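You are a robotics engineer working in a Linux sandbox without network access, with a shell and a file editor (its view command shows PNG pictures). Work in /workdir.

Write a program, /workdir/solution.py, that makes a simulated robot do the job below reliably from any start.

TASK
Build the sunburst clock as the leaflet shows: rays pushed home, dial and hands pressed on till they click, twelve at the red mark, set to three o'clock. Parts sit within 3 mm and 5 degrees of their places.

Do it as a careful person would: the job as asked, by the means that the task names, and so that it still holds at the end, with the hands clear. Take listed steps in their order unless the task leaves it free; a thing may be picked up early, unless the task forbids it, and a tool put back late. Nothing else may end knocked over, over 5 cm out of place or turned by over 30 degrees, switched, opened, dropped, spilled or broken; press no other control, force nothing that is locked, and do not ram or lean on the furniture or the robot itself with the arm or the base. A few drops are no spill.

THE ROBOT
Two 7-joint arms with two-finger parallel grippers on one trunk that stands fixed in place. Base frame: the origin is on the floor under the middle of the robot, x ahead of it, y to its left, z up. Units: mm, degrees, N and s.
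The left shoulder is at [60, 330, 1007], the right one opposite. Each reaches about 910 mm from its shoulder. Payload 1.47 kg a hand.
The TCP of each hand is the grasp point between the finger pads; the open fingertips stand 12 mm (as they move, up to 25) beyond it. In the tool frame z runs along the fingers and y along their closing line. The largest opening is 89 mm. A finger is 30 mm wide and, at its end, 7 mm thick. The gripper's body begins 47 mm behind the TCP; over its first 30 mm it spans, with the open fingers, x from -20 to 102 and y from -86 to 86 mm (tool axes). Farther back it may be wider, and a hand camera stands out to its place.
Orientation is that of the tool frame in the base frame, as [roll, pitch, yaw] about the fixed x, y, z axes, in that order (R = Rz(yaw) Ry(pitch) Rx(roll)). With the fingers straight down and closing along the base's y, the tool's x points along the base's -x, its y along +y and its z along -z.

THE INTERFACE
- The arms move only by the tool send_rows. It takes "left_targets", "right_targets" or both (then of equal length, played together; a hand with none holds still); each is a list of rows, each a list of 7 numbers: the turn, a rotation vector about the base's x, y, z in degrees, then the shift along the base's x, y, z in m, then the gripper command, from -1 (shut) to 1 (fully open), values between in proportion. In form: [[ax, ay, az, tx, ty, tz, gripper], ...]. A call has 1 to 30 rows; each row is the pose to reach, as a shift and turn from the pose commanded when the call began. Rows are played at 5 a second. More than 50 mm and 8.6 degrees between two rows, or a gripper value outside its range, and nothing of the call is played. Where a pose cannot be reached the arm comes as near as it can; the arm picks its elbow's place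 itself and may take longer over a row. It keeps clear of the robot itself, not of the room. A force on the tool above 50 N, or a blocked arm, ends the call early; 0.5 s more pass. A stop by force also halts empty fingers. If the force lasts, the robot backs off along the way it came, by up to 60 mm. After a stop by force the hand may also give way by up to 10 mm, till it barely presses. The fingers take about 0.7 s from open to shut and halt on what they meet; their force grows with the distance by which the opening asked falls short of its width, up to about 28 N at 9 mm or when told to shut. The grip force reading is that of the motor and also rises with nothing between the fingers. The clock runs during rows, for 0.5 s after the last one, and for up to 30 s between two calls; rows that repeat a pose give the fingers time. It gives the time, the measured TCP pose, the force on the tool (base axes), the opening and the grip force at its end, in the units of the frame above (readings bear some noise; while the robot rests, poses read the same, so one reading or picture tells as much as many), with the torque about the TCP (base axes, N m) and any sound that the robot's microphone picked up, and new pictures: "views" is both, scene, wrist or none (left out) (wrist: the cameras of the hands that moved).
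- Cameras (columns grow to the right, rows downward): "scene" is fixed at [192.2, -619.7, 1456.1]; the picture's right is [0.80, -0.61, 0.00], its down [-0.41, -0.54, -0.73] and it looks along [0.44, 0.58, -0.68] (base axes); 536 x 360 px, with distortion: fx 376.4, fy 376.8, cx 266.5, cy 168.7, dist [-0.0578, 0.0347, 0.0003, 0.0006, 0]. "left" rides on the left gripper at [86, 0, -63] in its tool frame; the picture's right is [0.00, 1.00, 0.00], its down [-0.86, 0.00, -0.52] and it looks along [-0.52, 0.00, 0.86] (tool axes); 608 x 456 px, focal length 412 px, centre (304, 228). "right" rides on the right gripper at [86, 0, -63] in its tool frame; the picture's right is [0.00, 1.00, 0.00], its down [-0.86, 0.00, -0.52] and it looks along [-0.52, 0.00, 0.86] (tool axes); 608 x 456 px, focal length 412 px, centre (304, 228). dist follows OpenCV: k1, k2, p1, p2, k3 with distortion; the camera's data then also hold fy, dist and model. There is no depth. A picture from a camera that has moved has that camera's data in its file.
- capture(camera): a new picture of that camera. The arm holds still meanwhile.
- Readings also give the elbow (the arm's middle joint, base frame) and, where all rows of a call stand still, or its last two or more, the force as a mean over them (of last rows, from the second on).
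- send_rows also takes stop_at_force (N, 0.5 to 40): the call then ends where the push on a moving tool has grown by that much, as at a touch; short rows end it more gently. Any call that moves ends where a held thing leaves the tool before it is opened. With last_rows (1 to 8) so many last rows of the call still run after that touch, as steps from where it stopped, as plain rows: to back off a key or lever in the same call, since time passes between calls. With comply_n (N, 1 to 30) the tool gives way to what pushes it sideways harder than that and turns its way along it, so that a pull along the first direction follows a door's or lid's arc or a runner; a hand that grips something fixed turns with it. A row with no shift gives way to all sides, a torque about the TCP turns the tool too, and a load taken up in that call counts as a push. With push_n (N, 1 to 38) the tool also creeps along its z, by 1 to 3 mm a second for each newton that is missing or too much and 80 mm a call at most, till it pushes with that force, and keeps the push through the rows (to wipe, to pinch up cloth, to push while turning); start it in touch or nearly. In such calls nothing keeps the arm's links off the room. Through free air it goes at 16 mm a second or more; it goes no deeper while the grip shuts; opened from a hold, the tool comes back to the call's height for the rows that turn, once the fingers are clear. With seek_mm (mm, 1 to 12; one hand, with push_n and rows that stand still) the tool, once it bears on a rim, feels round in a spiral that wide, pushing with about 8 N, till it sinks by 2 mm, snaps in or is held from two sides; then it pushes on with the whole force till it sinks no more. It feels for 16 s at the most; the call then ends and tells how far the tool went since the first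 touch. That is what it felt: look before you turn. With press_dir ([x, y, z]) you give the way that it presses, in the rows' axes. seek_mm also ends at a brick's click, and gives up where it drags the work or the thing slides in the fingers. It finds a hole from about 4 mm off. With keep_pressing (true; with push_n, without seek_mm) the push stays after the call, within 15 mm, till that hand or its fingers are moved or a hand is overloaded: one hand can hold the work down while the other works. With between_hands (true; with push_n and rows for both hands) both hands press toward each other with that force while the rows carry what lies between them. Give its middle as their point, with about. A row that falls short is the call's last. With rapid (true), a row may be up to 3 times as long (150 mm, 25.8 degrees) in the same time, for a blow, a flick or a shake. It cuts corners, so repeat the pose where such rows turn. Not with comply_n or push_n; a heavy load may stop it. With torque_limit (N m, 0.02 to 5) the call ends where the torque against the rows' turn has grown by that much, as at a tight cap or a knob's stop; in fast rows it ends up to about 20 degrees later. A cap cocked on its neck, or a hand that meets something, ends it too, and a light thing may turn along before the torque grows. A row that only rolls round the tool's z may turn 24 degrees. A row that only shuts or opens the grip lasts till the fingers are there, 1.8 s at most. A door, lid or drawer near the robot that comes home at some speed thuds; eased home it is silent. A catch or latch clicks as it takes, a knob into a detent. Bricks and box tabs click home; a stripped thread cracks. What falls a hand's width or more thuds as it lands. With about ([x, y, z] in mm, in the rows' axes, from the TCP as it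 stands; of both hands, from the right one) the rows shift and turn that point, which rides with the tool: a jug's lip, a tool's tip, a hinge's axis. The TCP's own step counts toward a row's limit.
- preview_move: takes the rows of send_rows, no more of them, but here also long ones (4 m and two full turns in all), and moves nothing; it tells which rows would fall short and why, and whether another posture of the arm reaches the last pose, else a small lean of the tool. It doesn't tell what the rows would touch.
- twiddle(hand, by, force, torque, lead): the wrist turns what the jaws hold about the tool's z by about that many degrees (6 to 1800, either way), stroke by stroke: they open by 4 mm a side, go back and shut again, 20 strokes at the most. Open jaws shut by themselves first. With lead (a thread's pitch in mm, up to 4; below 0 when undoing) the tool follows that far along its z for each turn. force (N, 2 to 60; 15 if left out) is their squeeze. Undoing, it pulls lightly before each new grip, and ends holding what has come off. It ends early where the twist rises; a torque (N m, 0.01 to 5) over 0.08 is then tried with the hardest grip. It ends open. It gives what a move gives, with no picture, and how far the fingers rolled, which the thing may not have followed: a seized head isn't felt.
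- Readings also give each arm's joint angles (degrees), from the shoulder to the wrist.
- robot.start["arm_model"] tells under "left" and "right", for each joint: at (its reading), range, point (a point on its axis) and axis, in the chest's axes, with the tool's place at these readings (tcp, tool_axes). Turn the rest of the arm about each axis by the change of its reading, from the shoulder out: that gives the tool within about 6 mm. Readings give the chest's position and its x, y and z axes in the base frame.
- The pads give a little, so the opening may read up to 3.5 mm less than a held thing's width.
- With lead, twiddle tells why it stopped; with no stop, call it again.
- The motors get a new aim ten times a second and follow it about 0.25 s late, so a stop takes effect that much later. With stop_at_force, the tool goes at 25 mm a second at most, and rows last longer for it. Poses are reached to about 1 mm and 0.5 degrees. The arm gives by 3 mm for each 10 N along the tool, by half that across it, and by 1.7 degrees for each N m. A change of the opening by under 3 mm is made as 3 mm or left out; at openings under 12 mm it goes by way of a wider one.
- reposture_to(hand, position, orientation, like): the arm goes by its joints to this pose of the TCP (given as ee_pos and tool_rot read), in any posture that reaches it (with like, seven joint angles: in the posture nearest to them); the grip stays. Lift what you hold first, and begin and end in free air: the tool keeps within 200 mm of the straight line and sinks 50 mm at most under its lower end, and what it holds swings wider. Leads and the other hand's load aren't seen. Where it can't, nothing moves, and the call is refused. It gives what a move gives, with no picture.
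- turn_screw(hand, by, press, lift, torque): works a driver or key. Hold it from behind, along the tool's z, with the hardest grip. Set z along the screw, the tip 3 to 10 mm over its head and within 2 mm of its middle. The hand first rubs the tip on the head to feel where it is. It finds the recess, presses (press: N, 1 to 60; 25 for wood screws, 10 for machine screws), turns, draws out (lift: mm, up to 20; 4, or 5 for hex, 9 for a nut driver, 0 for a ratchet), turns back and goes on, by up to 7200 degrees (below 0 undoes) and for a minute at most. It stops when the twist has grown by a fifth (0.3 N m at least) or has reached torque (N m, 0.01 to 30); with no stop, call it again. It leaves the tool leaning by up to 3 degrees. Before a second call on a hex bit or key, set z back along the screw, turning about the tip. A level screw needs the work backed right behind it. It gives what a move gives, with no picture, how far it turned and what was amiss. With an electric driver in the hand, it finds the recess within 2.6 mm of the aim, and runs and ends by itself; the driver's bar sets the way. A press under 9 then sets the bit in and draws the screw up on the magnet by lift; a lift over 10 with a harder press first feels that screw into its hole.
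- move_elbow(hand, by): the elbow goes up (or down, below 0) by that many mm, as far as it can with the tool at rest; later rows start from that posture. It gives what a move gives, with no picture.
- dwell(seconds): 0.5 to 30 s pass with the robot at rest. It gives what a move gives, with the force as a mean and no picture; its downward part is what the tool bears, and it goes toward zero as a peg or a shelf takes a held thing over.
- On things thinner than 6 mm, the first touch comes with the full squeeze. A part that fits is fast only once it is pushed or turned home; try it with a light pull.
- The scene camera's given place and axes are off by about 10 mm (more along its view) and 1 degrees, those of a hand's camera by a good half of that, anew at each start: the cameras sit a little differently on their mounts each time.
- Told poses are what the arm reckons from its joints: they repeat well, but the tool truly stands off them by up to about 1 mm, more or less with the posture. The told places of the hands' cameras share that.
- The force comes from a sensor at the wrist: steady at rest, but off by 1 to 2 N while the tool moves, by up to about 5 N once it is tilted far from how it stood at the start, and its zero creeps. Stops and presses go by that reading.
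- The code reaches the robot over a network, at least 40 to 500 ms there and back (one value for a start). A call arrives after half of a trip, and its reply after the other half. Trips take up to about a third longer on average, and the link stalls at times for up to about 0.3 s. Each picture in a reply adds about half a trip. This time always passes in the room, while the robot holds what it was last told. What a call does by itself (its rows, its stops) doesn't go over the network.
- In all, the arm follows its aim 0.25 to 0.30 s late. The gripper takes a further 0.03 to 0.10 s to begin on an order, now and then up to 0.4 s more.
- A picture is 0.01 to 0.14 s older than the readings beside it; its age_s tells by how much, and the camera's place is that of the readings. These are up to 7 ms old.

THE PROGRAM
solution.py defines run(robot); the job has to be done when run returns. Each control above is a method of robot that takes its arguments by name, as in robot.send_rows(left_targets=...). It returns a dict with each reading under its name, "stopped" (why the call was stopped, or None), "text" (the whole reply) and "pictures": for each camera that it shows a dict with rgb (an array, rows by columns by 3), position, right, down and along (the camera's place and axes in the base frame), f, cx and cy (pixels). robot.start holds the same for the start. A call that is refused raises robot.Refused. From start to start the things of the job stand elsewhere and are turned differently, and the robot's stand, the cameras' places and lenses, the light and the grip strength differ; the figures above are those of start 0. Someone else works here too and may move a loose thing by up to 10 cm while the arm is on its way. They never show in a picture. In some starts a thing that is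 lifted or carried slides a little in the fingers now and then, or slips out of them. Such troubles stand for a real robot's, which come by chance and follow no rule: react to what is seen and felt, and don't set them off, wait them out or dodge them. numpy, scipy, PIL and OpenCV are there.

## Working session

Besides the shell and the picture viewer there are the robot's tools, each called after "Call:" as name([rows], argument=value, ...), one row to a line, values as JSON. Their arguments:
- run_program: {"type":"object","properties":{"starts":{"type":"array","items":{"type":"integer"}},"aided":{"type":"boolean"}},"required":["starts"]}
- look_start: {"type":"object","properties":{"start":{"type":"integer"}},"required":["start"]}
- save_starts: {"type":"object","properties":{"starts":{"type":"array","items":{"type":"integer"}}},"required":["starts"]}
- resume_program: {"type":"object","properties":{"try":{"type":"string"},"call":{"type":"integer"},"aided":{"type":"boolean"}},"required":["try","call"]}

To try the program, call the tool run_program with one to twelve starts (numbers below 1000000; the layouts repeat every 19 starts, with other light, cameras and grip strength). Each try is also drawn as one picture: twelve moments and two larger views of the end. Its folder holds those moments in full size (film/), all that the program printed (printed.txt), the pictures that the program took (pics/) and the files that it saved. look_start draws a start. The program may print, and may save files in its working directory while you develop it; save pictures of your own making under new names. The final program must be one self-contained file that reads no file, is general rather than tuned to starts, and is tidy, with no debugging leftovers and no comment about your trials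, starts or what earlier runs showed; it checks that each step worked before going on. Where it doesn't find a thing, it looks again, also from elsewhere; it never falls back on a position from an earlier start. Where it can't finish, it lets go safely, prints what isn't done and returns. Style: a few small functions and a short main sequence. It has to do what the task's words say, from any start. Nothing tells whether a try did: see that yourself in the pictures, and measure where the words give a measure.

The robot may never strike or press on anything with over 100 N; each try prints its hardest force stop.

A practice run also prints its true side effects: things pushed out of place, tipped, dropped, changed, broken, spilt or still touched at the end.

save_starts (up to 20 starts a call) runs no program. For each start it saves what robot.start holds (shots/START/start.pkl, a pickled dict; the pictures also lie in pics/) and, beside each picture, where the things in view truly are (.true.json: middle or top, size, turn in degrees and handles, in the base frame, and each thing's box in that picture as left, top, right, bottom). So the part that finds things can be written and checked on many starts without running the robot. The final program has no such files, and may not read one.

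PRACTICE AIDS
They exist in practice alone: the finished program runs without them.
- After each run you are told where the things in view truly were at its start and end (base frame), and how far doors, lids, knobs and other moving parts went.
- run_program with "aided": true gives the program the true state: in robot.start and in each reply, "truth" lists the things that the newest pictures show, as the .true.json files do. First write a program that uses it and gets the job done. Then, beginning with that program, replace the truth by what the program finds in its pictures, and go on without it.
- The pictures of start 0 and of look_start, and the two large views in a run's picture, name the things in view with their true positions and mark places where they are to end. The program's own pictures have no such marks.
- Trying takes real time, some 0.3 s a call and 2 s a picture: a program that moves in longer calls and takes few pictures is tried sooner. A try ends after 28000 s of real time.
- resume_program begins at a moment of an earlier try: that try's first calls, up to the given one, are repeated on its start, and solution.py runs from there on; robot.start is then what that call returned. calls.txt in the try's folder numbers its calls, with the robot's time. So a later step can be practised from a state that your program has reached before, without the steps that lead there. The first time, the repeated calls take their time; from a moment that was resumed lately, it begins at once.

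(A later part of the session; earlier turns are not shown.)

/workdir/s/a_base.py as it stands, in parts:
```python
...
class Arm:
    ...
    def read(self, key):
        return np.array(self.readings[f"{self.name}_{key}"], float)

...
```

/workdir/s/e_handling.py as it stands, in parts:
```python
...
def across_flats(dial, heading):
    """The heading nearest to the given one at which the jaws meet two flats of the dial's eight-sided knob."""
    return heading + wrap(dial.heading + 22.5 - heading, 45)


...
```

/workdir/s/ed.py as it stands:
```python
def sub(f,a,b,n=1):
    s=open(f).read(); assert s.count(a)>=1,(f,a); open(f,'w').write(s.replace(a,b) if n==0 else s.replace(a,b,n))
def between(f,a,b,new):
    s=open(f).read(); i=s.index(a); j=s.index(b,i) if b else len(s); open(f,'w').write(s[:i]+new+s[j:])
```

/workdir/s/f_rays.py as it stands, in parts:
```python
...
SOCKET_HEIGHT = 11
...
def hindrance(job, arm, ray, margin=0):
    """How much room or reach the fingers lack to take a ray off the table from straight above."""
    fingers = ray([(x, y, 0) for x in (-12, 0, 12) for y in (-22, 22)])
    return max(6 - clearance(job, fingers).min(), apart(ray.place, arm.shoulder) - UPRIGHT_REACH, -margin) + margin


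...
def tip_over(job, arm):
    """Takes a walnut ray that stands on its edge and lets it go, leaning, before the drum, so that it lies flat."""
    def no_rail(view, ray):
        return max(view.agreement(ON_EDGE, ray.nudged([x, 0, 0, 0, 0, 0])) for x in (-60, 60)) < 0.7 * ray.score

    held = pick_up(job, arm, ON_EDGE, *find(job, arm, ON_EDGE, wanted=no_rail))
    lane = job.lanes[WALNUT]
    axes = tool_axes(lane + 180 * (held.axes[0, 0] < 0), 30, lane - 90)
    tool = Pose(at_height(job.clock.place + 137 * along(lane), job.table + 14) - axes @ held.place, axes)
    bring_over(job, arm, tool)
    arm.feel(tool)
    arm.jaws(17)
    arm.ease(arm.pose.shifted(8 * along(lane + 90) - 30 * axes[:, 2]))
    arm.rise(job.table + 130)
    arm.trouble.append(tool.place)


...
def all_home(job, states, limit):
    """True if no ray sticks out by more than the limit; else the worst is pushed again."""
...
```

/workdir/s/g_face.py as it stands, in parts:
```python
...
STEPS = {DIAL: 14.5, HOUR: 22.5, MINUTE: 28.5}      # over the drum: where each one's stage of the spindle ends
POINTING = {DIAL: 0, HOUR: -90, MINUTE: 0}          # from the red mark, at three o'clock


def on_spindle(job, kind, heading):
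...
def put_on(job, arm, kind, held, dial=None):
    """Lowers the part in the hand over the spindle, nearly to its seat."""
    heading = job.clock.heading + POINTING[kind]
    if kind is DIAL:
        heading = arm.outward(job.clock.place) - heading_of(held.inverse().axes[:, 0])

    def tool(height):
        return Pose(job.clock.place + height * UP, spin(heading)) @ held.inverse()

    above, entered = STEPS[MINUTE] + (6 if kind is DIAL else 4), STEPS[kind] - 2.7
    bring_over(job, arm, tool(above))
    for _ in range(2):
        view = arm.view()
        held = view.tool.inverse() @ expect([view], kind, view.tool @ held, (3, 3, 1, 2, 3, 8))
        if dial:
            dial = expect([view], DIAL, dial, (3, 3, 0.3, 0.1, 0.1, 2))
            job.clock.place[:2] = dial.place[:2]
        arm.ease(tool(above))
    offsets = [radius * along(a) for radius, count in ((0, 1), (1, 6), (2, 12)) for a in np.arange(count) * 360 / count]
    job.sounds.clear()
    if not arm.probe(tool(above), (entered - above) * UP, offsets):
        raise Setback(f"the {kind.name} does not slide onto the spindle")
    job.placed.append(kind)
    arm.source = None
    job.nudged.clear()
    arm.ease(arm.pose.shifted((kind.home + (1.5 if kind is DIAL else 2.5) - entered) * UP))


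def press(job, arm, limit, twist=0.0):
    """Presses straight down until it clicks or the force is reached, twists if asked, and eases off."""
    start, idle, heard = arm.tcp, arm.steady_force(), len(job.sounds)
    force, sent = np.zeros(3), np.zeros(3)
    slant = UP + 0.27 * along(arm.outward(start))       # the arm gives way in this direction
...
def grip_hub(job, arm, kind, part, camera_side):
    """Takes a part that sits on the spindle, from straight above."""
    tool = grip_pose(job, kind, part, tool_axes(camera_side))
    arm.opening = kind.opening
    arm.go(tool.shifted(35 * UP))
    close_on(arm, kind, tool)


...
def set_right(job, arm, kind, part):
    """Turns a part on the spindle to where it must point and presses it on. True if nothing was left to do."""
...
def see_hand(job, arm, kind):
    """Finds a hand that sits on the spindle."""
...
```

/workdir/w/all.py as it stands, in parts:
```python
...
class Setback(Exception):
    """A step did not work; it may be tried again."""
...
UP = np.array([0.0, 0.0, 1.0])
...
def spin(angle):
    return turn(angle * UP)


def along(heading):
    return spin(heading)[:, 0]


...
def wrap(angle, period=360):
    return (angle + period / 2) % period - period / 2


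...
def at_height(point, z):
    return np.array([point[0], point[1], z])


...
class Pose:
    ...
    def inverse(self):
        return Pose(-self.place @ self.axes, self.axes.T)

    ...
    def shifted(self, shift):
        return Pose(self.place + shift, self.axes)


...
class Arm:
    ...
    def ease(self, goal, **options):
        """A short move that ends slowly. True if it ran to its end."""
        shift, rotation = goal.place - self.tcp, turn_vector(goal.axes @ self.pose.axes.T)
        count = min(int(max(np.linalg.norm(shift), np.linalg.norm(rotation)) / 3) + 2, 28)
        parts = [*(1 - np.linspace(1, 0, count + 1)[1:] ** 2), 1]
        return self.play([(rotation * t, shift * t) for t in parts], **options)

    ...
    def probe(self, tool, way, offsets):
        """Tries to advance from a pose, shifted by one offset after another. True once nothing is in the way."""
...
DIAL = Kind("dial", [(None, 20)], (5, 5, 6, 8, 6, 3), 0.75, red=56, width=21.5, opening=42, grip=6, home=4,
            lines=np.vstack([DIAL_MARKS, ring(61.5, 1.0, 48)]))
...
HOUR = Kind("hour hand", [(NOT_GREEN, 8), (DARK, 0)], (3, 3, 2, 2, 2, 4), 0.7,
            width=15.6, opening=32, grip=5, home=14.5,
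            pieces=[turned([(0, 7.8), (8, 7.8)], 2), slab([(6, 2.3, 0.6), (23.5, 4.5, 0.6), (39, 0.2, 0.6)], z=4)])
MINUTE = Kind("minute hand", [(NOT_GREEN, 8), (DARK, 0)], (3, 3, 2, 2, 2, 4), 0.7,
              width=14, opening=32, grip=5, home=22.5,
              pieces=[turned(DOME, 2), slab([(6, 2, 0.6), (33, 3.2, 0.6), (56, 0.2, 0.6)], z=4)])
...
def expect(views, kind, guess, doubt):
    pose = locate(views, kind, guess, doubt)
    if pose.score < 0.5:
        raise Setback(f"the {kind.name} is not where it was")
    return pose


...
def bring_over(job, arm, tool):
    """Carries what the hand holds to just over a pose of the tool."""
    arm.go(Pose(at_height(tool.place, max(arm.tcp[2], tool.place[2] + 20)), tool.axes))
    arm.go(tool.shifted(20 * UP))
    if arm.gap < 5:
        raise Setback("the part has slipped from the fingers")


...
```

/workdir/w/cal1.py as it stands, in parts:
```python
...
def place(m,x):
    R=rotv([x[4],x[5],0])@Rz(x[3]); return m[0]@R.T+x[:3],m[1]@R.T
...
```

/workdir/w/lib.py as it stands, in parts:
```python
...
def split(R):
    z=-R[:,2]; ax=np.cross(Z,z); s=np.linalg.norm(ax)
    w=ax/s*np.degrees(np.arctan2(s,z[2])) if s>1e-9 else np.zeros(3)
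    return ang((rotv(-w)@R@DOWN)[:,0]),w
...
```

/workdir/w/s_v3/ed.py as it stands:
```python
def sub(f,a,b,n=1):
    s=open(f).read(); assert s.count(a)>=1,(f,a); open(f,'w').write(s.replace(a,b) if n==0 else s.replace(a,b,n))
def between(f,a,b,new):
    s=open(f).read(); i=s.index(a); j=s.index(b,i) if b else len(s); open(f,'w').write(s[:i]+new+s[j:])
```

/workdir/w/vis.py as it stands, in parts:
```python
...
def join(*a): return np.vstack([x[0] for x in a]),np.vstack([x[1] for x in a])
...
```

View /workdir/runs/040_start123/film.png

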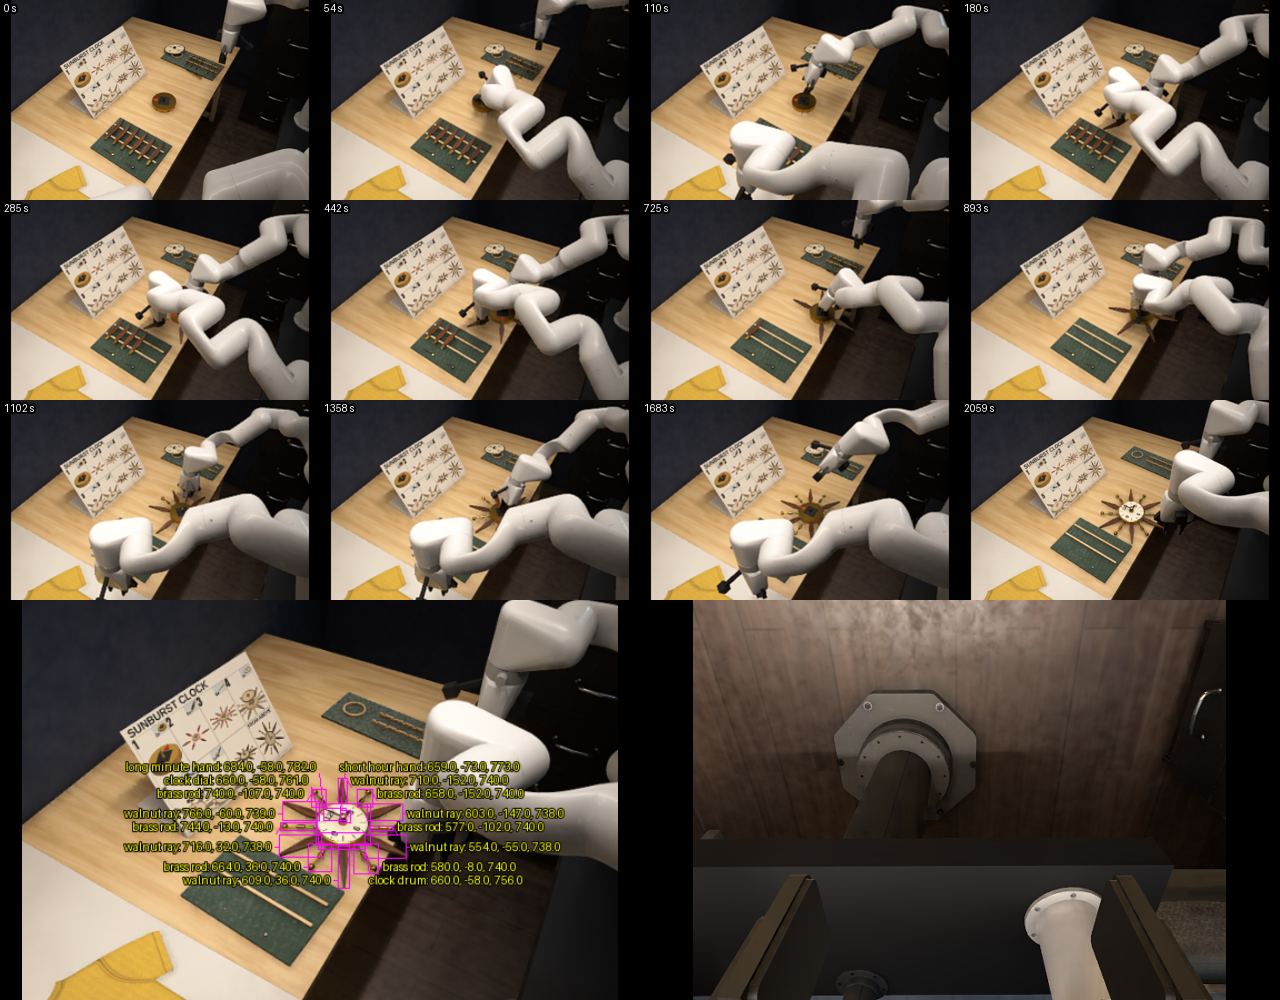

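```bash
cd /workdir && sed -n '/fit_dial/,$p' runs/040_start123/log.txt | cut -c1-190 | head -120
```

```text
867 fit_dial 
  869 find drum  <[663.  -59.1 752.2] h-1.4 t[0. 0.] s0.94> err [ 0.  -0.1 -1.8] -0.4
    869 see drum <[663.  -59.1 753.5] h-1.5 t[0. 0.] s0.93> moved [-0.  0. -0.] err [ 0.  -0.1 -0.5] -0.5
  875 find dial  <[ 888.8 -546.8  749.4] h159.8 t[0.4 2.7] s0.89> err [ 0.3 -0.1  1.4] -0.2
    877 see dial <[ 888.6 -546.8  746. ] h159.9 t[4.7 8.6] s0.92> moved [-0.   0.  -3.4] err [ 0.4 -0.1 -2. ] -0.1
  879 close_on right dial gap 20.5 off [-0.3  0.   0.5] tilt [  5.4 -45.7] j [-17  79   2  40  42  24 -50]
880 put_on  right dial <[-16.7   0.   26. ] h-144.5 t[  0.2 -54.3] s0.00>
    883 see dial <[665.2 -58.5 807.9] h-179.2 t[ 0.2 -0.4] s0.91> moved [-2.1 -0.8 -0.1] err [-0.2 -0.5 -2.1] -0.2
    885 see dial <[663.2 -58.6 788.2] h-178.8 t[ 0.1 -0.5] s0.91> moved [-0. -0. -0.] err [-0.2 -0.4 -1.8] 0.2
    890 force [0.1 0.7 0.2] tcp [651.5 -64.1 816.8] | other [-0.3  0.7 -0.7] [589.7 449.5 950.4]
    892 force [-0.2  0.9  0.3] tcp [651.5 -64.3 794.7] | other [-0.2  0.7 -0.7] [589.7 449.5 950.4]
896 fit_dial 
    898 reposture right [ 621.9  -58.9 1025.2] [   9   55   71   51  102  -82 -123] > [  8  11  23 105 -30  41  48] [ 0.3 -0.1  0. ]
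  899 find dial  <[662.8 -58.7 756.4] h-178.6 t[0.2 0. ] s0.90> err [ 0.2 -0.3 -2.6] 0.4
    899 see dial <[662.8 -58.7 757.5] h-178.6 t[0. 0.] s0.91> moved [ 0. -0. -0.] err [ 0.2 -0.3 -1.5] 0.4
899 set_right  right dial <[662.8 -58.7 757.5] h-178.6 t[0. 0.] s0.91>
  902 close_on right dial gap 20.5 off [ 0.6 -0.3  0.2] tilt [0.1 0. ] j [ 14  51  14  74 -13  57  97]
905 fit_dial 
  907 find dial  <[662.2 -59.2 756.6] h-1.9 t[ 0.3 -0.1] s0.90> err [-0.8 -0.3 -2.4] 0.1
    907 see dial <[662.2 -59.2 757.6] h-1.9 t[ 0. -0.] s0.90> moved [ 0.  0. -0.] err [-0.8 -0.2 -1.4] 0.1
907 set_right  right dial <[662.2 -59.2 757.6] h-1.9 t[ 0. -0.] s0.90>
  910 close_on right dial gap 20.5 off [-0.3 -0.1  0.2] tilt [-0.1 -0.1] j [  3  54  32  74 -30  60  19]
911 press  right 38
    912 force [2.4 2.3 2.9] tcp [661.5 -59.5 784.7] | other [-0.1  1.  -0.6] [589.7 449.6 950.4]
    913 pr [0.8 1.4 7. ] [661.5 -59.5 784.6] 20.5
    914 pr [ 1.5  1.7 11.5] [661.3 -59.7 784.5] 20.5
    915 pr [ 1.7  1.6 15.1] [661.2 -59.7 784.5] 20.5
    916 pr [ 1.4  1.5 18.7] [661.1 -59.7 784.4] 20.5
    917 !  snap 
    917 pr [ 2.5  1.7 22.4] [661.5 -59.5 783.4] 20.5
    918 pr [2.8 2.  2.8] [661.7 -59.4 783.4] 20.5
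920 fit_dial 
  922 find dial  <[662.5 -58.9 755.4] h-0.9 t[ 0.4 -0.3] s0.90> err [-0.5  0.  -2.6] 0.1
    922 see dial <[662.5 -58.9 757.5] h-0.9 t[ 0. -0.] s0.90> moved [ 0.   0.  -0.1] err [-0.5  0.1 -0.5] 0.1
922 set_right  right dial <[662.5 -58.9 757.5] h-0.9 t[ 0. -0.] s0.90>
923 fit_hand  hour hand
  925 find dial  <[662.3 -59.3 756.4] h-0.9 t[0.1 0.1] s0.89> err [-0.7 -0.4 -1.6] 0.1
    925 see dial <[662.3 -59.3 757.5] h-0.8 t[0. 0.] s0.89> moved [-0.   0.  -0.1] err [-0.7 -0.4 -0.5] 0.2
  929 find hour hand  <[662.8 281.2 736.9] h-4.4 t[-0.1  0.4] s0.89> err [ 0.4  0.1 -1.1] -0.4
    931 see hour hand <[662.5 281.4 737.5] h-4.6 t[0.6 1.5] s0.70> moved [-0.3  0.2  0.6] err [ 0.2  0.3 -0.5] -0.6
  933 close_on left hour hand gap 16.1 off [ 0.3 -0.2 -0. ] tilt [0.4 1.5] j [ 28  46 -29  91  26  52 -15]
934 put_on  left hour hand <[-0.3  0.  26.4] h-0.0 t[ 0.2 -0.1] s0.00> <[662.3 -59.3 757.5] h-0.8 t[0. 0.] s0.89>
    937 see hour hand <[662.5 -60.2 806.3] h-90.9 t[0.2 0. ] s0.95> moved [ 0.2 -0.  -0.2] err [-0.1  0.2 -0.7] 0.1
    937 see dial <[663.  -58.1 757.6] h-0.9 t[-0.  0.] s0.88> moved [0.6 1.2 0. ] err [-0.   0.9 -0.4] 0.1
    939 see hour hand <[663.4 -57.4 785.2] h-91.2 t[ 0.9 -0.1] s0.89> moved [-0.4 -0.1  0. ] err [ 0.1  0.1 -0.8] -0.2
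    939 see dial <[662.9 -58.3 757.6] h-0.9 t[-0. -0.] s0.91> moved [-0.1 -0.1 -0. ] err [-0.1  0.7 -0.4] 0.1
    942 force [ 0.   0.9 -0.4] tcp [662.7 -58.1 813.2] | other [0.4 1.2 0.9] [ 590.3 -448.9  949.9]
    944 force [-0.3  0.9 -0.8] tcp [663.  -58.4 800. ] | other [0.3 1.2 0.9] [ 590.3 -448.9  949.9]
945 press  left 18
    946 force [-0.1  0.8 -0.3] tcp [663.1 -58.3 797.3] | other [0.4 1.1 0.9] [ 590.3 -448.9  949.9]
    947 pr [-0.7  1.   2.9] [662.6 -58.1 795.6] 16.1
    948 pr [-0.2  0.9  5.4] [662.3 -58.1 795.5] 16.1
    949 pr [-0.4  0.9  9.8] [662.4 -58.2 795.3] 16.1
    950 !  snap 
    950 pr [ 0.7  0.9 11.9] [662.7 -58.  794.4] 16.1
    951 pr [-0.7  1.2  0.4] [663.  -58.1 794.4] 16.1
953 fit_hand  hour hand
  956 find dial  <[662.3 -59.4 755.2] h-1.0 t[ 0.3 -0. ] s0.90> err [-0.6 -0.4 -2.8] 0.0
    956 see dial <[662.4 -59.4 757.5] h-1.0 t[ 0. -0.] s0.91> moved [ 0.   0.  -0.1] err [-0.6 -0.4 -0.5] 0.0
    958 see dial <[662.5 -59.1 757.2] h-1.0 t[-0.  0.] s0.93> moved [ 0.2  0.3 -0.4] err [-0.5 -0.1 -0.8] 0.0
    958 see hour hand <[662.6 -59.  768.1] h-92.0 t[0. 0.] s0.90> moved [-0.  0. -0.] err [ 0.7  0.  -0.9] -0.0
958 set_right  right hour hand <[662.6 -59.  768.1] h-92.0 t[0. 0.] s0.90>
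959 fit_hand  minute hand
  961 find dial  <[662.5 -59.5 756.3] h-0.9 t[ 0.1 -0. ] s0.88> err [-0.5 -0.5 -1.7] 0.1
    961 see dial <[662.5 -59.5 757.5] h-0.9 t[0. 0.] s0.89> moved [-0.   0.  -0.1] err [-0.5 -0.5 -0.5] 0.1
  965 find minute hand  <[771.8 272.4 737. ] h-4.4 t[0.2 0.3] s0.86> err [-0.7 -0.3 -1. ] -0.4
    967 see minute hand <[771.8 272.7 739.7] h-4.3 t[0.5 1.3] s0.71> moved [0.  0.3 2.7] err [-0.7 -0.1  1.7] -0.3
  969 close_on left minute hand gap 13.9 off [0.1 0.2 0. ] tilt [ 0.3 -1.7] j [ 13  66 -18  49  17  65  -6]
970 put_on  left minute hand <[-1.7  0.  27.1] h-0.0 t[ 0. -3.] s0.00> <[662.5 -59.5 757.5] h-0.9 t[0. 0.] s0.89>
    973 see minute hand <[662.6 -60.1 807. ] h-1.2 t[-0.  1.] s0.65> moved [0.8 0.4 0.4] err [0.1 0.5 1. ] -0.2
    973 see dial <[661.9 -59.  757.5] h-0.9 t[-0. -0.] s0.90> moved [-0.6  0.5 -0. ] err [-1.1 -0.  -0.5] 0.1
    975 see minute hand <[662.8 -59.2 785.9] h-1.1 t[0.2 0.7] s0.70> moved [ 0.7 -0.7 -0. ] err [1.3 0.4 0.9] -0.1
    975 see dial <[662.  -58.9 757.5] h-0.9 t[-0. -0.] s0.92> moved [0.1 0.1 0. ] err [-1.   0.1 -0.5] 0.1
    980 force [ 0.2  0.9 -0.5] tcp [659.6 -58.7 812.2] | other [0.4 1.2 1.2] [ 590.  -450.5  949.9]
    982 force [2.6 0.7 1.9] tcp [660.7 -58.8 807. ] | other [0.4 1.1 1.1] [ 590.  -450.5  949.9]
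    985 force [-0.1  0.9 -0.5] tcp [660.9 -58.7 812.6] | other [0.5 1.3 1.1] [ 590.  -450.5  950. ]
    986 ! stopped in row 4 (left hand): the force on the tool changed by as much as w  
    989 force [ 0.   1.2 -1. ] tcp [660.7 -58.2 812.6] | other [0.4 1.1 1. ] [ 590.  -450.5  950. ]
    990 ! stopped in row 5 (left hand): the force on the tool changed by as much as w  
    995 force [ 0.   1.1 -1. ] tcp [659.1 -57.3 812.5] | other [0.5 1.1 1.2] [ 590.  -450.5  949.9]
    997 force [0.2 0.7 1.6] tcp [659.3 -57.7 806.7] | other [0.5 1.2 1.1] [ 590.  -450.5  950. ]
    1001 force [-0.3  1.3 -0.3] tcp [659.  -59.  812.7] | other [0.3 1.  1.1] [ 590.  -450.5  950. ]
    1002 ! stopped in row 5 (left hand): the force on the tool changed by as much as w  
    1005 force [ 0.1  1.4 -0.6] tcp [659.4 -59.6 813.3] | other [0.4 1.  1.2] [ 590.  -450.5  949.9]
    1006 ! stopped in row 4 (left hand): the force on the tool changed by as much as w  
    1009 force [-0.1  1.  -0.5] tcp [660.6 -59.5 813. ] | other [0.4 1.2 1.1] [ 590.  -450.5  949.9]
    1010 ! stopped in row 5 (left hand): the force on the tool changed by as much as w  
    1014 force [ 0.3  1.  -0.8] tcp [661.6 -58.6 812.8] | other [0.4 1.2 1.1] [ 590.  -450.5  950. ]
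    1015 ! stopped in row 4 (left hand): the force on the tool changed by as much as w  
    1018 force [ 0.   0.9 -0.7] tcp [661.5 -56.8 812.3] | other [0.5 1.2 1. ] [ 590.  -450.5  950. ]
    1019 ! stopped in row 5 (left hand): the force on the tool changed by as much as w  
    1022 force [-0.2  1.2 -0.9] tcp [661.2 -57.  812.7] | other [0.6 1.4 1.2] [ 590.  -450.5  950. ]
    1023 ! stopped in row 5 (left hand): the force on the tool changed by as much as w  
    1027 force [-0.4  1.  -0.4] tcp [659.8 -57.1 813. ] | other [0.5 1.3 1.1] [ 590.  -450.5  950. ]
    1029 force [-0.2  0.4  3.2] tcp [659.7 -57.3 809.8] | other [0.6 1.2 1.2] [ 589.9 -450.5  950. ]
    1033 force [-0.1  0.6 -0.6] tcp [658.7 -56.6 813.2] | other [0.6 1.3 1.3] [ 590.  -450.5  949.9]
    1035 force [ 1.4 -1.2  0. ] tcp [659.  -57.3 807.4] | other [0.7 1.2 1.1] [ 590.  -450.6  949.9]
1036 press  left 18
    1037 force [0.  0.9 0.9] tcp [658.6 -57.  806.4] | other [0.7 1.3 1. ] [ 590.  -450.5  950. ]
    1038 pr [-0.2  0.7  4.7] [658.7 -56.9 806.2] 13.9
    1039 !  snap 
    1039 pr [ 0.7 -0.1  6.6] [658.7 -57.4 805.2] 13.9
    1040 pr [-0.4  1.1  2. ] [658.8 -57.6 805.2] 13.9
1042 fit_hand  minute hand
  1045 find dial  <[659.3 -58.1 755.3] h-1.1 t[ 0.1 -0.1] s0.91> err [-0.7 -0.1 -2.7] -0.1
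    1045 see dial <[659.3 -58.1 757.5] h-1.1 t[ 0. -0.] s0.91> moved [ 0.   0.  -0.1] err [-0.7 -0.1 -0.5] -0.1
    1047 see dial <[659.8 -58.1 757.2] h-1.1 t[-0.  0.] s0.92> moved [ 0.5 -0.  -0.4] err [-0.2 -0.1 -0.8] -0.1
    1047 see minute hand <[659.4 -58.1 776.1] h-2.0 t[ 0. -0.] s0.72> moved [-0.3  0.   0. ] err [-1.1  0.  -0.9] -0.0
1047 set_right  right minute hand <[659.4 -58.1 776.1] h-2.0 t[ 0. -0.] s0.72>
  1050 find dial  <[659.7 -57.7 755.2] h-1.0 t[0.2 0.1] s0.91> err [-0.3  0.3 -2.8] 0.0
    1050 see dial <[659.8 -57.7 757.5] h-1.0 t[ 0. -0.] s0.91> moved [ 0.   0.  -0.1] err [-0.3  0.3 -0.5] 0.0
  1050 inspect 0:0.1 60:-1.3 120:3.5 180:-0.3 240:-0.1 300:1.0 | true 0:0.0 60:0.0 120:0.1 180:0.0 240:0.5 300:0.5
  1050 inspect 30:1.1 90:0.1 150:0.0 210:0.6 270:0.6 330:3.1 | true 30:1.3 90:0.1 150:0.3 210:-0.1 270:1.0 330:3.2
1050 nudge_ray  walnut ray 120 3.5
  1055 close_on left walnut ray gap 23.9 off [ 0.1 -0.1 -0.9] tilt [-0.1  0. ] j [ 35  45  -8  87   8  48 -37]
    1056 force [ 0.2  1.3 -0.2] tcp [611.4  31.4 759.4] | other [0.6 1.2 1.3] [ 589.7 -450.7  950.5]
    1057 pr [0.2 1.2 0. ] [611.4  31.4 759.4] 23.9
    1058 pr [-1.5  3.1  0.7] [611.5  31.3 759.4] 23.9
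  1063 find dial  <[659.9 -58.1 755.5] h-1.1 t[ 0.2 -0. ] s0.91> err [-0.1 -0.1 -2.5] -0.1
    1063 see dial <[659.9 -58.1 757.5] h-1.1 t[ 0. -0.] s0.91> moved [ 0.   0.  -0.1] err [-0.1 -0.1 -0.5] -0.1
```

```bash
cd /workdir && python - <<'E'
import glob,re
for f in sorted(glob.glob('runs/03[0-9]*/log.txt')+glob.glob('runs/040*/log.txt')):
    L=open(f).read(); out=[]
    for m in re.finditer(r'\n\d+ put_on  \w+ (\w+)(.*?)\n(?=\d+ (?:press|fit_)|Trying)',L,re.S):
        b=m[2]; fs=re.findall(r' force ',b); n=len(re.findall(r'! stopped',b))
        errs=re.findall(r'see (\w+).*?err (\[.*?\])',b)
        out.append(f"{m[1][:3]} f{len(fs)} s{n} "+(' '.join(re.sub(r'\s+',' ',e[1]) for e in errs[-2:]) if m[1]=='minute' else ''))
    if out: print(f[5:17],' | '.join(out))
E
```

```text
031_start101 dia f2 s0  | hou f2 s0  | min f2 s0 [-1. 1.2 -0.5] [-0.6 0.6 -0.2]
031_start102 dia f2 s0  | hou f2 s0  | min f2 s0 [-0.1 0.1 0.1] [-0.1 0.1 -0.2]
031_start107 dia f8 s3  | hou f2 s0  | min f2 s0 [-0.3 -0.1 -0.1] [-0.5 -0.1 -0. ]
031_start108 dia f2 s0  | hou f2 s0  | min f2 s0 [ 0.4 -0.3 0.1] [-0.9 -0.2 -0.4]
031_start109 dia f10 s4  | hou f2 s0  | min f10 s1 [ 0.4 -0.2 0.4] [-0.3 -0.4 -0.3]
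031_start95/ dia f2 s0  | hou f2 s0  | min f28 s11 [ 0.2 -1.2 1.5] [-0.7 0.2 -0.2]
031_start97/ dia f2 s0  | hou f2 s0  | min f2 s0 [-0.5 -0.3 -0.8] [-1.2 0. -0.1]
036_start125 dia f2 s0  | hou f2 s0  | min f10 s1 [1.1 0.1 1.6] [-0.3 0.3 -0.2]
036_start126 dia f2 s0  | hou f10 s0  | min f30 s0 [ 1. -1.1 -0.9] [-0.3 -0.7 -0.1]
036_start130 dia f2 s0  | hou f2 s0  | min f2 s0 [-0.2 0.6 0.1] [-0.8 1.1 0.7]
036_start131 dia f2 s0  | hou f8 s0  | min f4 s0 [ 0. 0.9 -1.1] [-0.2 0.1 -0.2]
036_start132 dia f2 s0  | hou f2 s0  | min f22 s7 [-1. -0.5 1.3] [-1.9 0. 0.1]
036_start134 dia f2 s0  | hou f2 s0  | min f2 s0 [ 0.6 -0.7 0.7] [-0.6 0.3 -0.1]
036_start137 dia f2 s0  | hou f22 s2  | min f10 s0 [-0.3 0.1 0.6] [-0.7 -0.1 -0.3]
036_start138 dia f2 s0  | hou f2 s0  | min f2 s0 [-1. -0.2 -1.8] [-0.7 -0.7 -0.8]
038_start117 dia f2 s0  | hou f2 s0  | min f2 s0 [-0.6 0.7 -1. ] [-0.8 0.1 0.1]
038_start136 dia f2 s0  | hou f10 s0  | min f8 s1 [1. 0.2 1.4] [-0.7 -0.3 0.1]
038_start148 dia f10 s4  | hou f2 s0  | min f2 s0 [ 1. 0.3 -0.8] [ 0.4 0.9 -0.7]
040_start123 dia f2 s0  | hou f2 s0  | min f24 s8 [1.3 0.4 0.9] [-1. 0.1 -0.5]
```

```bash
cd /workdir && python - <<'E'
import glob,re,numpy as np
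np.set_printoptions(precision=1,suppress=True,linewidth=200)
for f in ['036_start126','036_start137','036_start125','036_start131','038_start136','036_start132','038_start148']:
    L=open(f'runs/{f}/log.txt').read()
    for m in re.finditer(r'\n\d+ put_on  \w+ (\w+)(.*?)\n(?=\d+ (?:press|fit_)|Trying)',L,re.S):
        b=m[2]; fs=re.findall(r'(\d+) force \[(.*?)\] tcp \[(.*?)\]',b)
        if len(fs)<=2: continue
        print(f,m[1]); A=[(int(n),np.array(a.split(),float),np.array(c.split(),float)) for n,a,c in fs]; t0=A[0][2]; o=[]
        for p,q in zip(A,A[1:]):
            if q[0]-p[0]==2 and q[2][2]<p[2][2]-2: o.append(f'{(p[2]-t0)[:2]}>d{q[2]-p[2]} f{q[1]-p[1]}')
        print('   '+'\n   '.join(re.sub(r'\s+',' ',x) for x in o))
E
```

```text
036_start126 hour
   [0. 0.]>d[ 0. 0.1 -11.6] f[-0.2 0.2 2.9]
   [ 0.6 -0.4]>d[ 0.2 0.1 -11.2] f[-0.2 0. 2.9]
   [0.7 0.6]>d[ -0.1 -0.4 -11.3] f[-0.6 -0.1 2.5]
   [-0.8 0.5]>d[ 0. -0.2 -11.5] f[ 0.1 -1.1 2.3]
   [-1.2 -0.4]>d[ 0.2 -0.1 -12.1] f[0.8 0.2 0.1]
036_start126 minute
   [0. 0.]>d[ 0.2 -0.3 -5. ] f[-0.8 -0.1 3.2]
   [0.6 0.3]>d[ 0.1 -0.4 -4.8] f[-1.3 0.8 3.5]
   [-0.1 1.1]>d[ 0. -0.8 -4.8] f[ 0.1 -0.9 3.1]
   [-0.4 1.6]>d[ 0. -0.8 -4.4] f[ 1.7 -1.3 3.2]
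   [-1.8 0.6]>d[ 0.8 -0.5 -4.9] f[ 0.5 -0.3 3.1]
   [-0.8 -0.8]>d[ 0.4 0. -5. ] f[-1.3 1.1 3. ]
   [-0.2 -0.6]>d[ 0.6 -0.6 -4.3] f[-2.2 1.6 4.7]
   [0.9 0.6]>d[ 0.7 -0.3 -3.7] f[-1.5 0.9 4.7]
   [1.7 1.4]>d[ 0. -0.4 -3.8] f[-0.7 -0.2 4.1]
   [0.3 2.6]>d[ 0.3 -0.2 -4.3] f[-1.2 0.8 3.1]
   [-0.4 2.1]>d[ 0.3 0.4 -4.3] f[-0.8 1.3 4.3]
   [-1.6 2.1]>d[ 0.7 -1.3 -4.7] f[ 0.2 -0.8 3.1]
   [-2.2 1.3]>d[-0.3 0.5 -4.4] f[-2.3 1.3 4.5]
   [-2.9 0.2]>d[-0.1 -0.2 -4.1] f[-1.4 1.1 3.3]
   [-1.6 -0.5]>d[ 0.6 0.7 -6.8] f[ 1.9 0.3 -0.2]
036_start137 hour
   [0. 0.]>d[ 1. -0.5 -11.2] f[-1.3 0.4 2.4]
   [ 1.2 -0.1]>d[ 0.1 0.3 -10.6] f[-1.5 0.9 3.7]
   [0.6 1.5]>d[ -0.1 -1. -10.6] f[-0.9 0. 3. ]
   [-0.5 1.3]>d[ 0.3 -0.8 -11.8] f[-0.5 -1. 1.6]
   [-0.5 -0.1]>d[ -0.2 0.1 -12.1] f[0.1 0.9 2.6]
   [-0.5 -0.9]>d[ 0. -0.2 -10.9] f[-0.8 1.3 3. ]
   [ 0.5 -0.8]>d[ 0.1 0. -11.1] f[-1.5 0.8 3.7]
   [1.4 1.7]>d[ -0.5 -0.4 -10.8] f[-0.8 0.3 3. ]
   [0.1 1.8]>d[ -0.5 -0.7 -12.2] f[-0.3 -1.3 -0.2]
036_start137 minute
   [0. 0.]>d[ 0. -0.2 -4.4] f[-1. 0.9 2.6]
   [0.6 0. ]>d[ 0.3 -0.1 -3.3] f[-1.3 0.3 4. ]
   [0.4 1.1]>d[ 0.2 -0.7 -3.8] f[-1.6 0.2 4.1]
   [-0.7 0.9]>d[ 0.2 -0.6 -3.9] f[-0.9 -0.3 3.4]
   [-1. 0.6]>d[ 0.2 -0.5 -6.2] f[ 0.1 -0.3 0.1]
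036_start125 minute
   [0. 0.]>d[-0.4 0.1 -3.6] f[-1.7 0.3 4.1]
   [0.5 0.1]>d[ 0.5 -0.2 -2.9] f[-1.1 0.5 5. ]
   [-0.7 1.2]>d[ 0.2 -1. -3.9] f[-1.7 0.2 3.6]
   [-1.6 0.6]>d[ 0.1 -1.1 -7. ] f[-0.1 0.3 0.3]
036_start131 hour
   [0. 0.]>d[ 0.1 0. -10.9] f[-0.5 1.2 2.6]
   [ 1.1 -0.3]>d[ 0.8 -0.3 -10.3] f[-1.5 0.8 3.9]
   [1.4 0.6]>d[ -0.2 0.1 -11.4] f[-1. 0. 2.5]
   [0. 1.]>d[ 0. 0.1 -12.6] f[ 0. 0.3 -0.2]
036_start131 minute
   [0. 0.]>d[ 0. -0.1 -5.7] f[-0.2 1.2 1.7]
   [0.4 0.5]>d[ 0. -0.1 -6.1] f[-0.9 -0.1 0.7]
038_start136 hour
   [0. 0.]>d[ -0.9 -0.5 -10.5] f[-1.4 0.6 2.8]
   [0.3 0.5]>d[-0.4 -0.2 -9.5] f[-2. 1.2 4.2]
   [-0.3 0.7]>d[ 0.2 -0.1 -9.3] f[-1.5 0.4 4.5]
   [-1.3 1.5]>d[ 0.4 -1.1 -10.7] f[-0.5 -0.7 3.2]
   [-1.7 -0.2]>d[ 0. -0.1 -13. ] f[ 0. -0.1 0.1]
038_start136 minute
   [0. 0.]>d[ 0.4 -0.6 -5.3] f[ 1.8 -1.7 1.6]
   [0.2 0.5]>d[ 0.2 -0.7 -5.3] f[-0.9 -2.4 2.6]
   [-0.5 0.7]>d[ 0.5 -0.1 -5.5] f[ 0.4 -0.1 1.3]
036_start132 minute
   [0. 0.]>d[ 0.4 0.3 -6.3] f[2.8 0.6 1.7]
   [1. 0.7]>d[-0.1 -0.4 -6.3] f[ 0. -0.1 1.6]
   [-0.3 0.7]>d[ 0.8 0. -5.4] f[-0.1 -0.1 2.5]
   [0.9 2.2]>d[-0.6 -0.5 -6.1] f[-0.1 -0.8 0.3]
038_start148 dial
   [-0.3 0.4]>d[ -0.1 -0.6 -23.1] f[-0.2 0.3 0. ]
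```

```bash
cd /workdir/s && python - <<'E'
from ed import *
between('g_face.py',"    for _ in range(2):\n        view = arm.view()\n        held = view.tool.inverse()","    job.placed.append(kind)",'''    job.sounds.clear()
    for offsets in ([], SPIRAL[:7], SPIRAL, SPIRAL):
        view = arm.view()
        held = view.tool.inverse() @ expect([view], kind, view.tool @ held, (3, 3, 1, 2, 3, 8))
        if dial:
            dial = expect([view], DIAL, dial, (3, 3, 0.3, 0.1, 0.1, 2))
            job.clock.place[:2] = dial.place[:2]
        arm.ease(tool(above))
        if arm.probe(tool(above), (entered - above) * UP, offsets):
            break
    else:
        raise Setback(f"the {kind.name} does not slide onto the spindle")
''')
sub('g_face.py',"# from the red mark, at three o'clock\n","# from the red mark, at three o'clock\nSPIRAL = [radius * along(a) for radius, step in ((0, 360), (1, 60), (2, 30)) for a in range(0, 360, step)]\n")
E
cat [a-z]_*.py > /tmp/all.py; awk 'length>120{print FILENAME":"FNR": "$0}' [a-z]_*.py; wc /tmp/all.py; python -m pyflakes /tmp/all.py 2>&1 | head; python - <<'E'
import ast,re,collections
src=open('/tmp/all.py').read(); t=ast.parse(src)
names=[n.name for n in ast.walk(t) if isinstance(n,(ast.FunctionDef,ast.ClassDef))]+[x.id for n in t.body if isinstance(n,ast.Assign) for tg in n.targets for x in ast.walk(tg) if isinstance(x,ast.Name)]
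names+=[a.name for n in t.body if isinstance(n,(ast.Import,ast.ImportFrom)) for a in n.names]
print([n for n in names if len(re.findall(r'\b'+n+r'\b',src))<2])
for f in ast.walk(t):
    if isinstance(f,ast.FunctionDef):
        used={x.id for x in ast.walk(f) if isinstance(x,ast.Name) and isinstance(x.ctx,ast.Load)}
        un=[a.arg for a in f.args.args if a.arg not in used and a.arg!='self']+[x.id for x in ast.walk(f) if isinstance(x,ast.Name) and isinstance(x.ctx,ast.Store) and x.id not in used and x.id!='_']
        if un: print(f.name,un)
E
```

```text
f_rays.py:14:     return Pose(at_height(job.clock.place + (kind.home + out) * along(heading), job.table + SOCKET_HEIGHT), spin(heading))
f_rays.py:51:         return np.linalg.norm(shift) + 10 * (hindrance(job, arm, ray.shifted(shift), 10) + scraping.mean() + scraping[-1])
g_face.py:101:         grip_hub(job, arm, kind, part, across_flats(part, midway) if kind is DIAL else midway + wrap(part.heading - midway, 180))
g_face.py:162:     return all_home(job, states, 1.7) and all(set_right(job, arm, kind, see_hand(job, arm, kind)) for kind in (HOUR, MINUTE))
 1469  8605 68026 /tmp/all.py
python3.13: No module named pyflakes
['__call__', '__matmul__', 'numpy']
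bring_over ['job']
```

```bash
cd /workdir/s && python - <<'E'
from ed import *
sub('f_rays.py',"""    return Pose(at_height(job.clock.place + (kind.home + out) * along(heading), job.table + SOCKET_HEIGHT), spin(heading))""",
"""    place = job.clock.place + (kind.home + out) * along(heading)
    return Pose(at_height(place, job.table + SOCKET_HEIGHT), spin(heading))""")
sub('f_rays.py',"""        return np.linalg.norm(shift) + 10 * (hindrance(job, arm, ray.shifted(shift), 10) + scraping.mean() + scraping[-1])""",
"""        hindered = hindrance(job, arm, ray.shifted(shift), 10)
        return np.linalg.norm(shift) + 10 * (hindered + scraping.mean() + scraping[-1])""")
sub('g_face.py',"""        grip_hub(job, arm, kind, part, across_flats(part, midway) if kind is DIAL else midway + wrap(part.heading - midway, 180))""",
"""        camera_side = across_flats(part, midway) if kind is DIAL else midway + wrap(part.heading - midway, 180)
        grip_hub(job, arm, kind, part, camera_side)""")
sub('g_face.py',"""    return all_home(job, states, 1.7) and all(set_right(job, arm, kind, see_hand(job, arm, kind)) for kind in (HOUR, MINUTE))""",
"""    if not all_home(job, states, 1.7):
        return False
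    return all(set_right(job, arm, kind, see_hand(job, arm, kind)) for kind in (HOUR, MINUTE))""")
import glob
for f in glob.glob('[a-z]_*.py'):
    s=open(f).read(); s=s.replace('bring_over(job, arm,','bring_over(arm,'); open(f,'w').write(s)
E
cat [a-z]_*.py > /tmp/all.py; awk 'length>120{print FILENAME":"FNR": "$0}' [a-z]_*.py; grep -n "bring_over" [a-z]_*.py; python -c "import ast;ast.parse(open('/tmp/all.py').read())"; mkdir -p ../w/s_v5 && cp [a-z]_*.py ../w/s_v5/; cd ..; cp dev_wrapper.txt solution.py; python -c "
for n in range(152,176): print(n,n%19,end=' | ')"
```

```text
e_handling.py:95:def bring_over(arm, tool):
e_handling.py:109:    bring_over(arm, tool)
f_rays.py:81:    bring_over(arm, tool)
g_face.py:41:    bring_over(arm, tool(above))
152 0 | 153 1 | 154 2 | 155 3 | 156 4 | 157 5 | 158 6 | 159 7 | 160 8 | 161 9 | 162 10 | 163 11 | 164 12 | 165 13 | 166 14 | 167 15 | 168 16 | 169 17 | 170 18 | 171 0 | 172 1 | 173 2 | 174 3 | 175 4 | 
```

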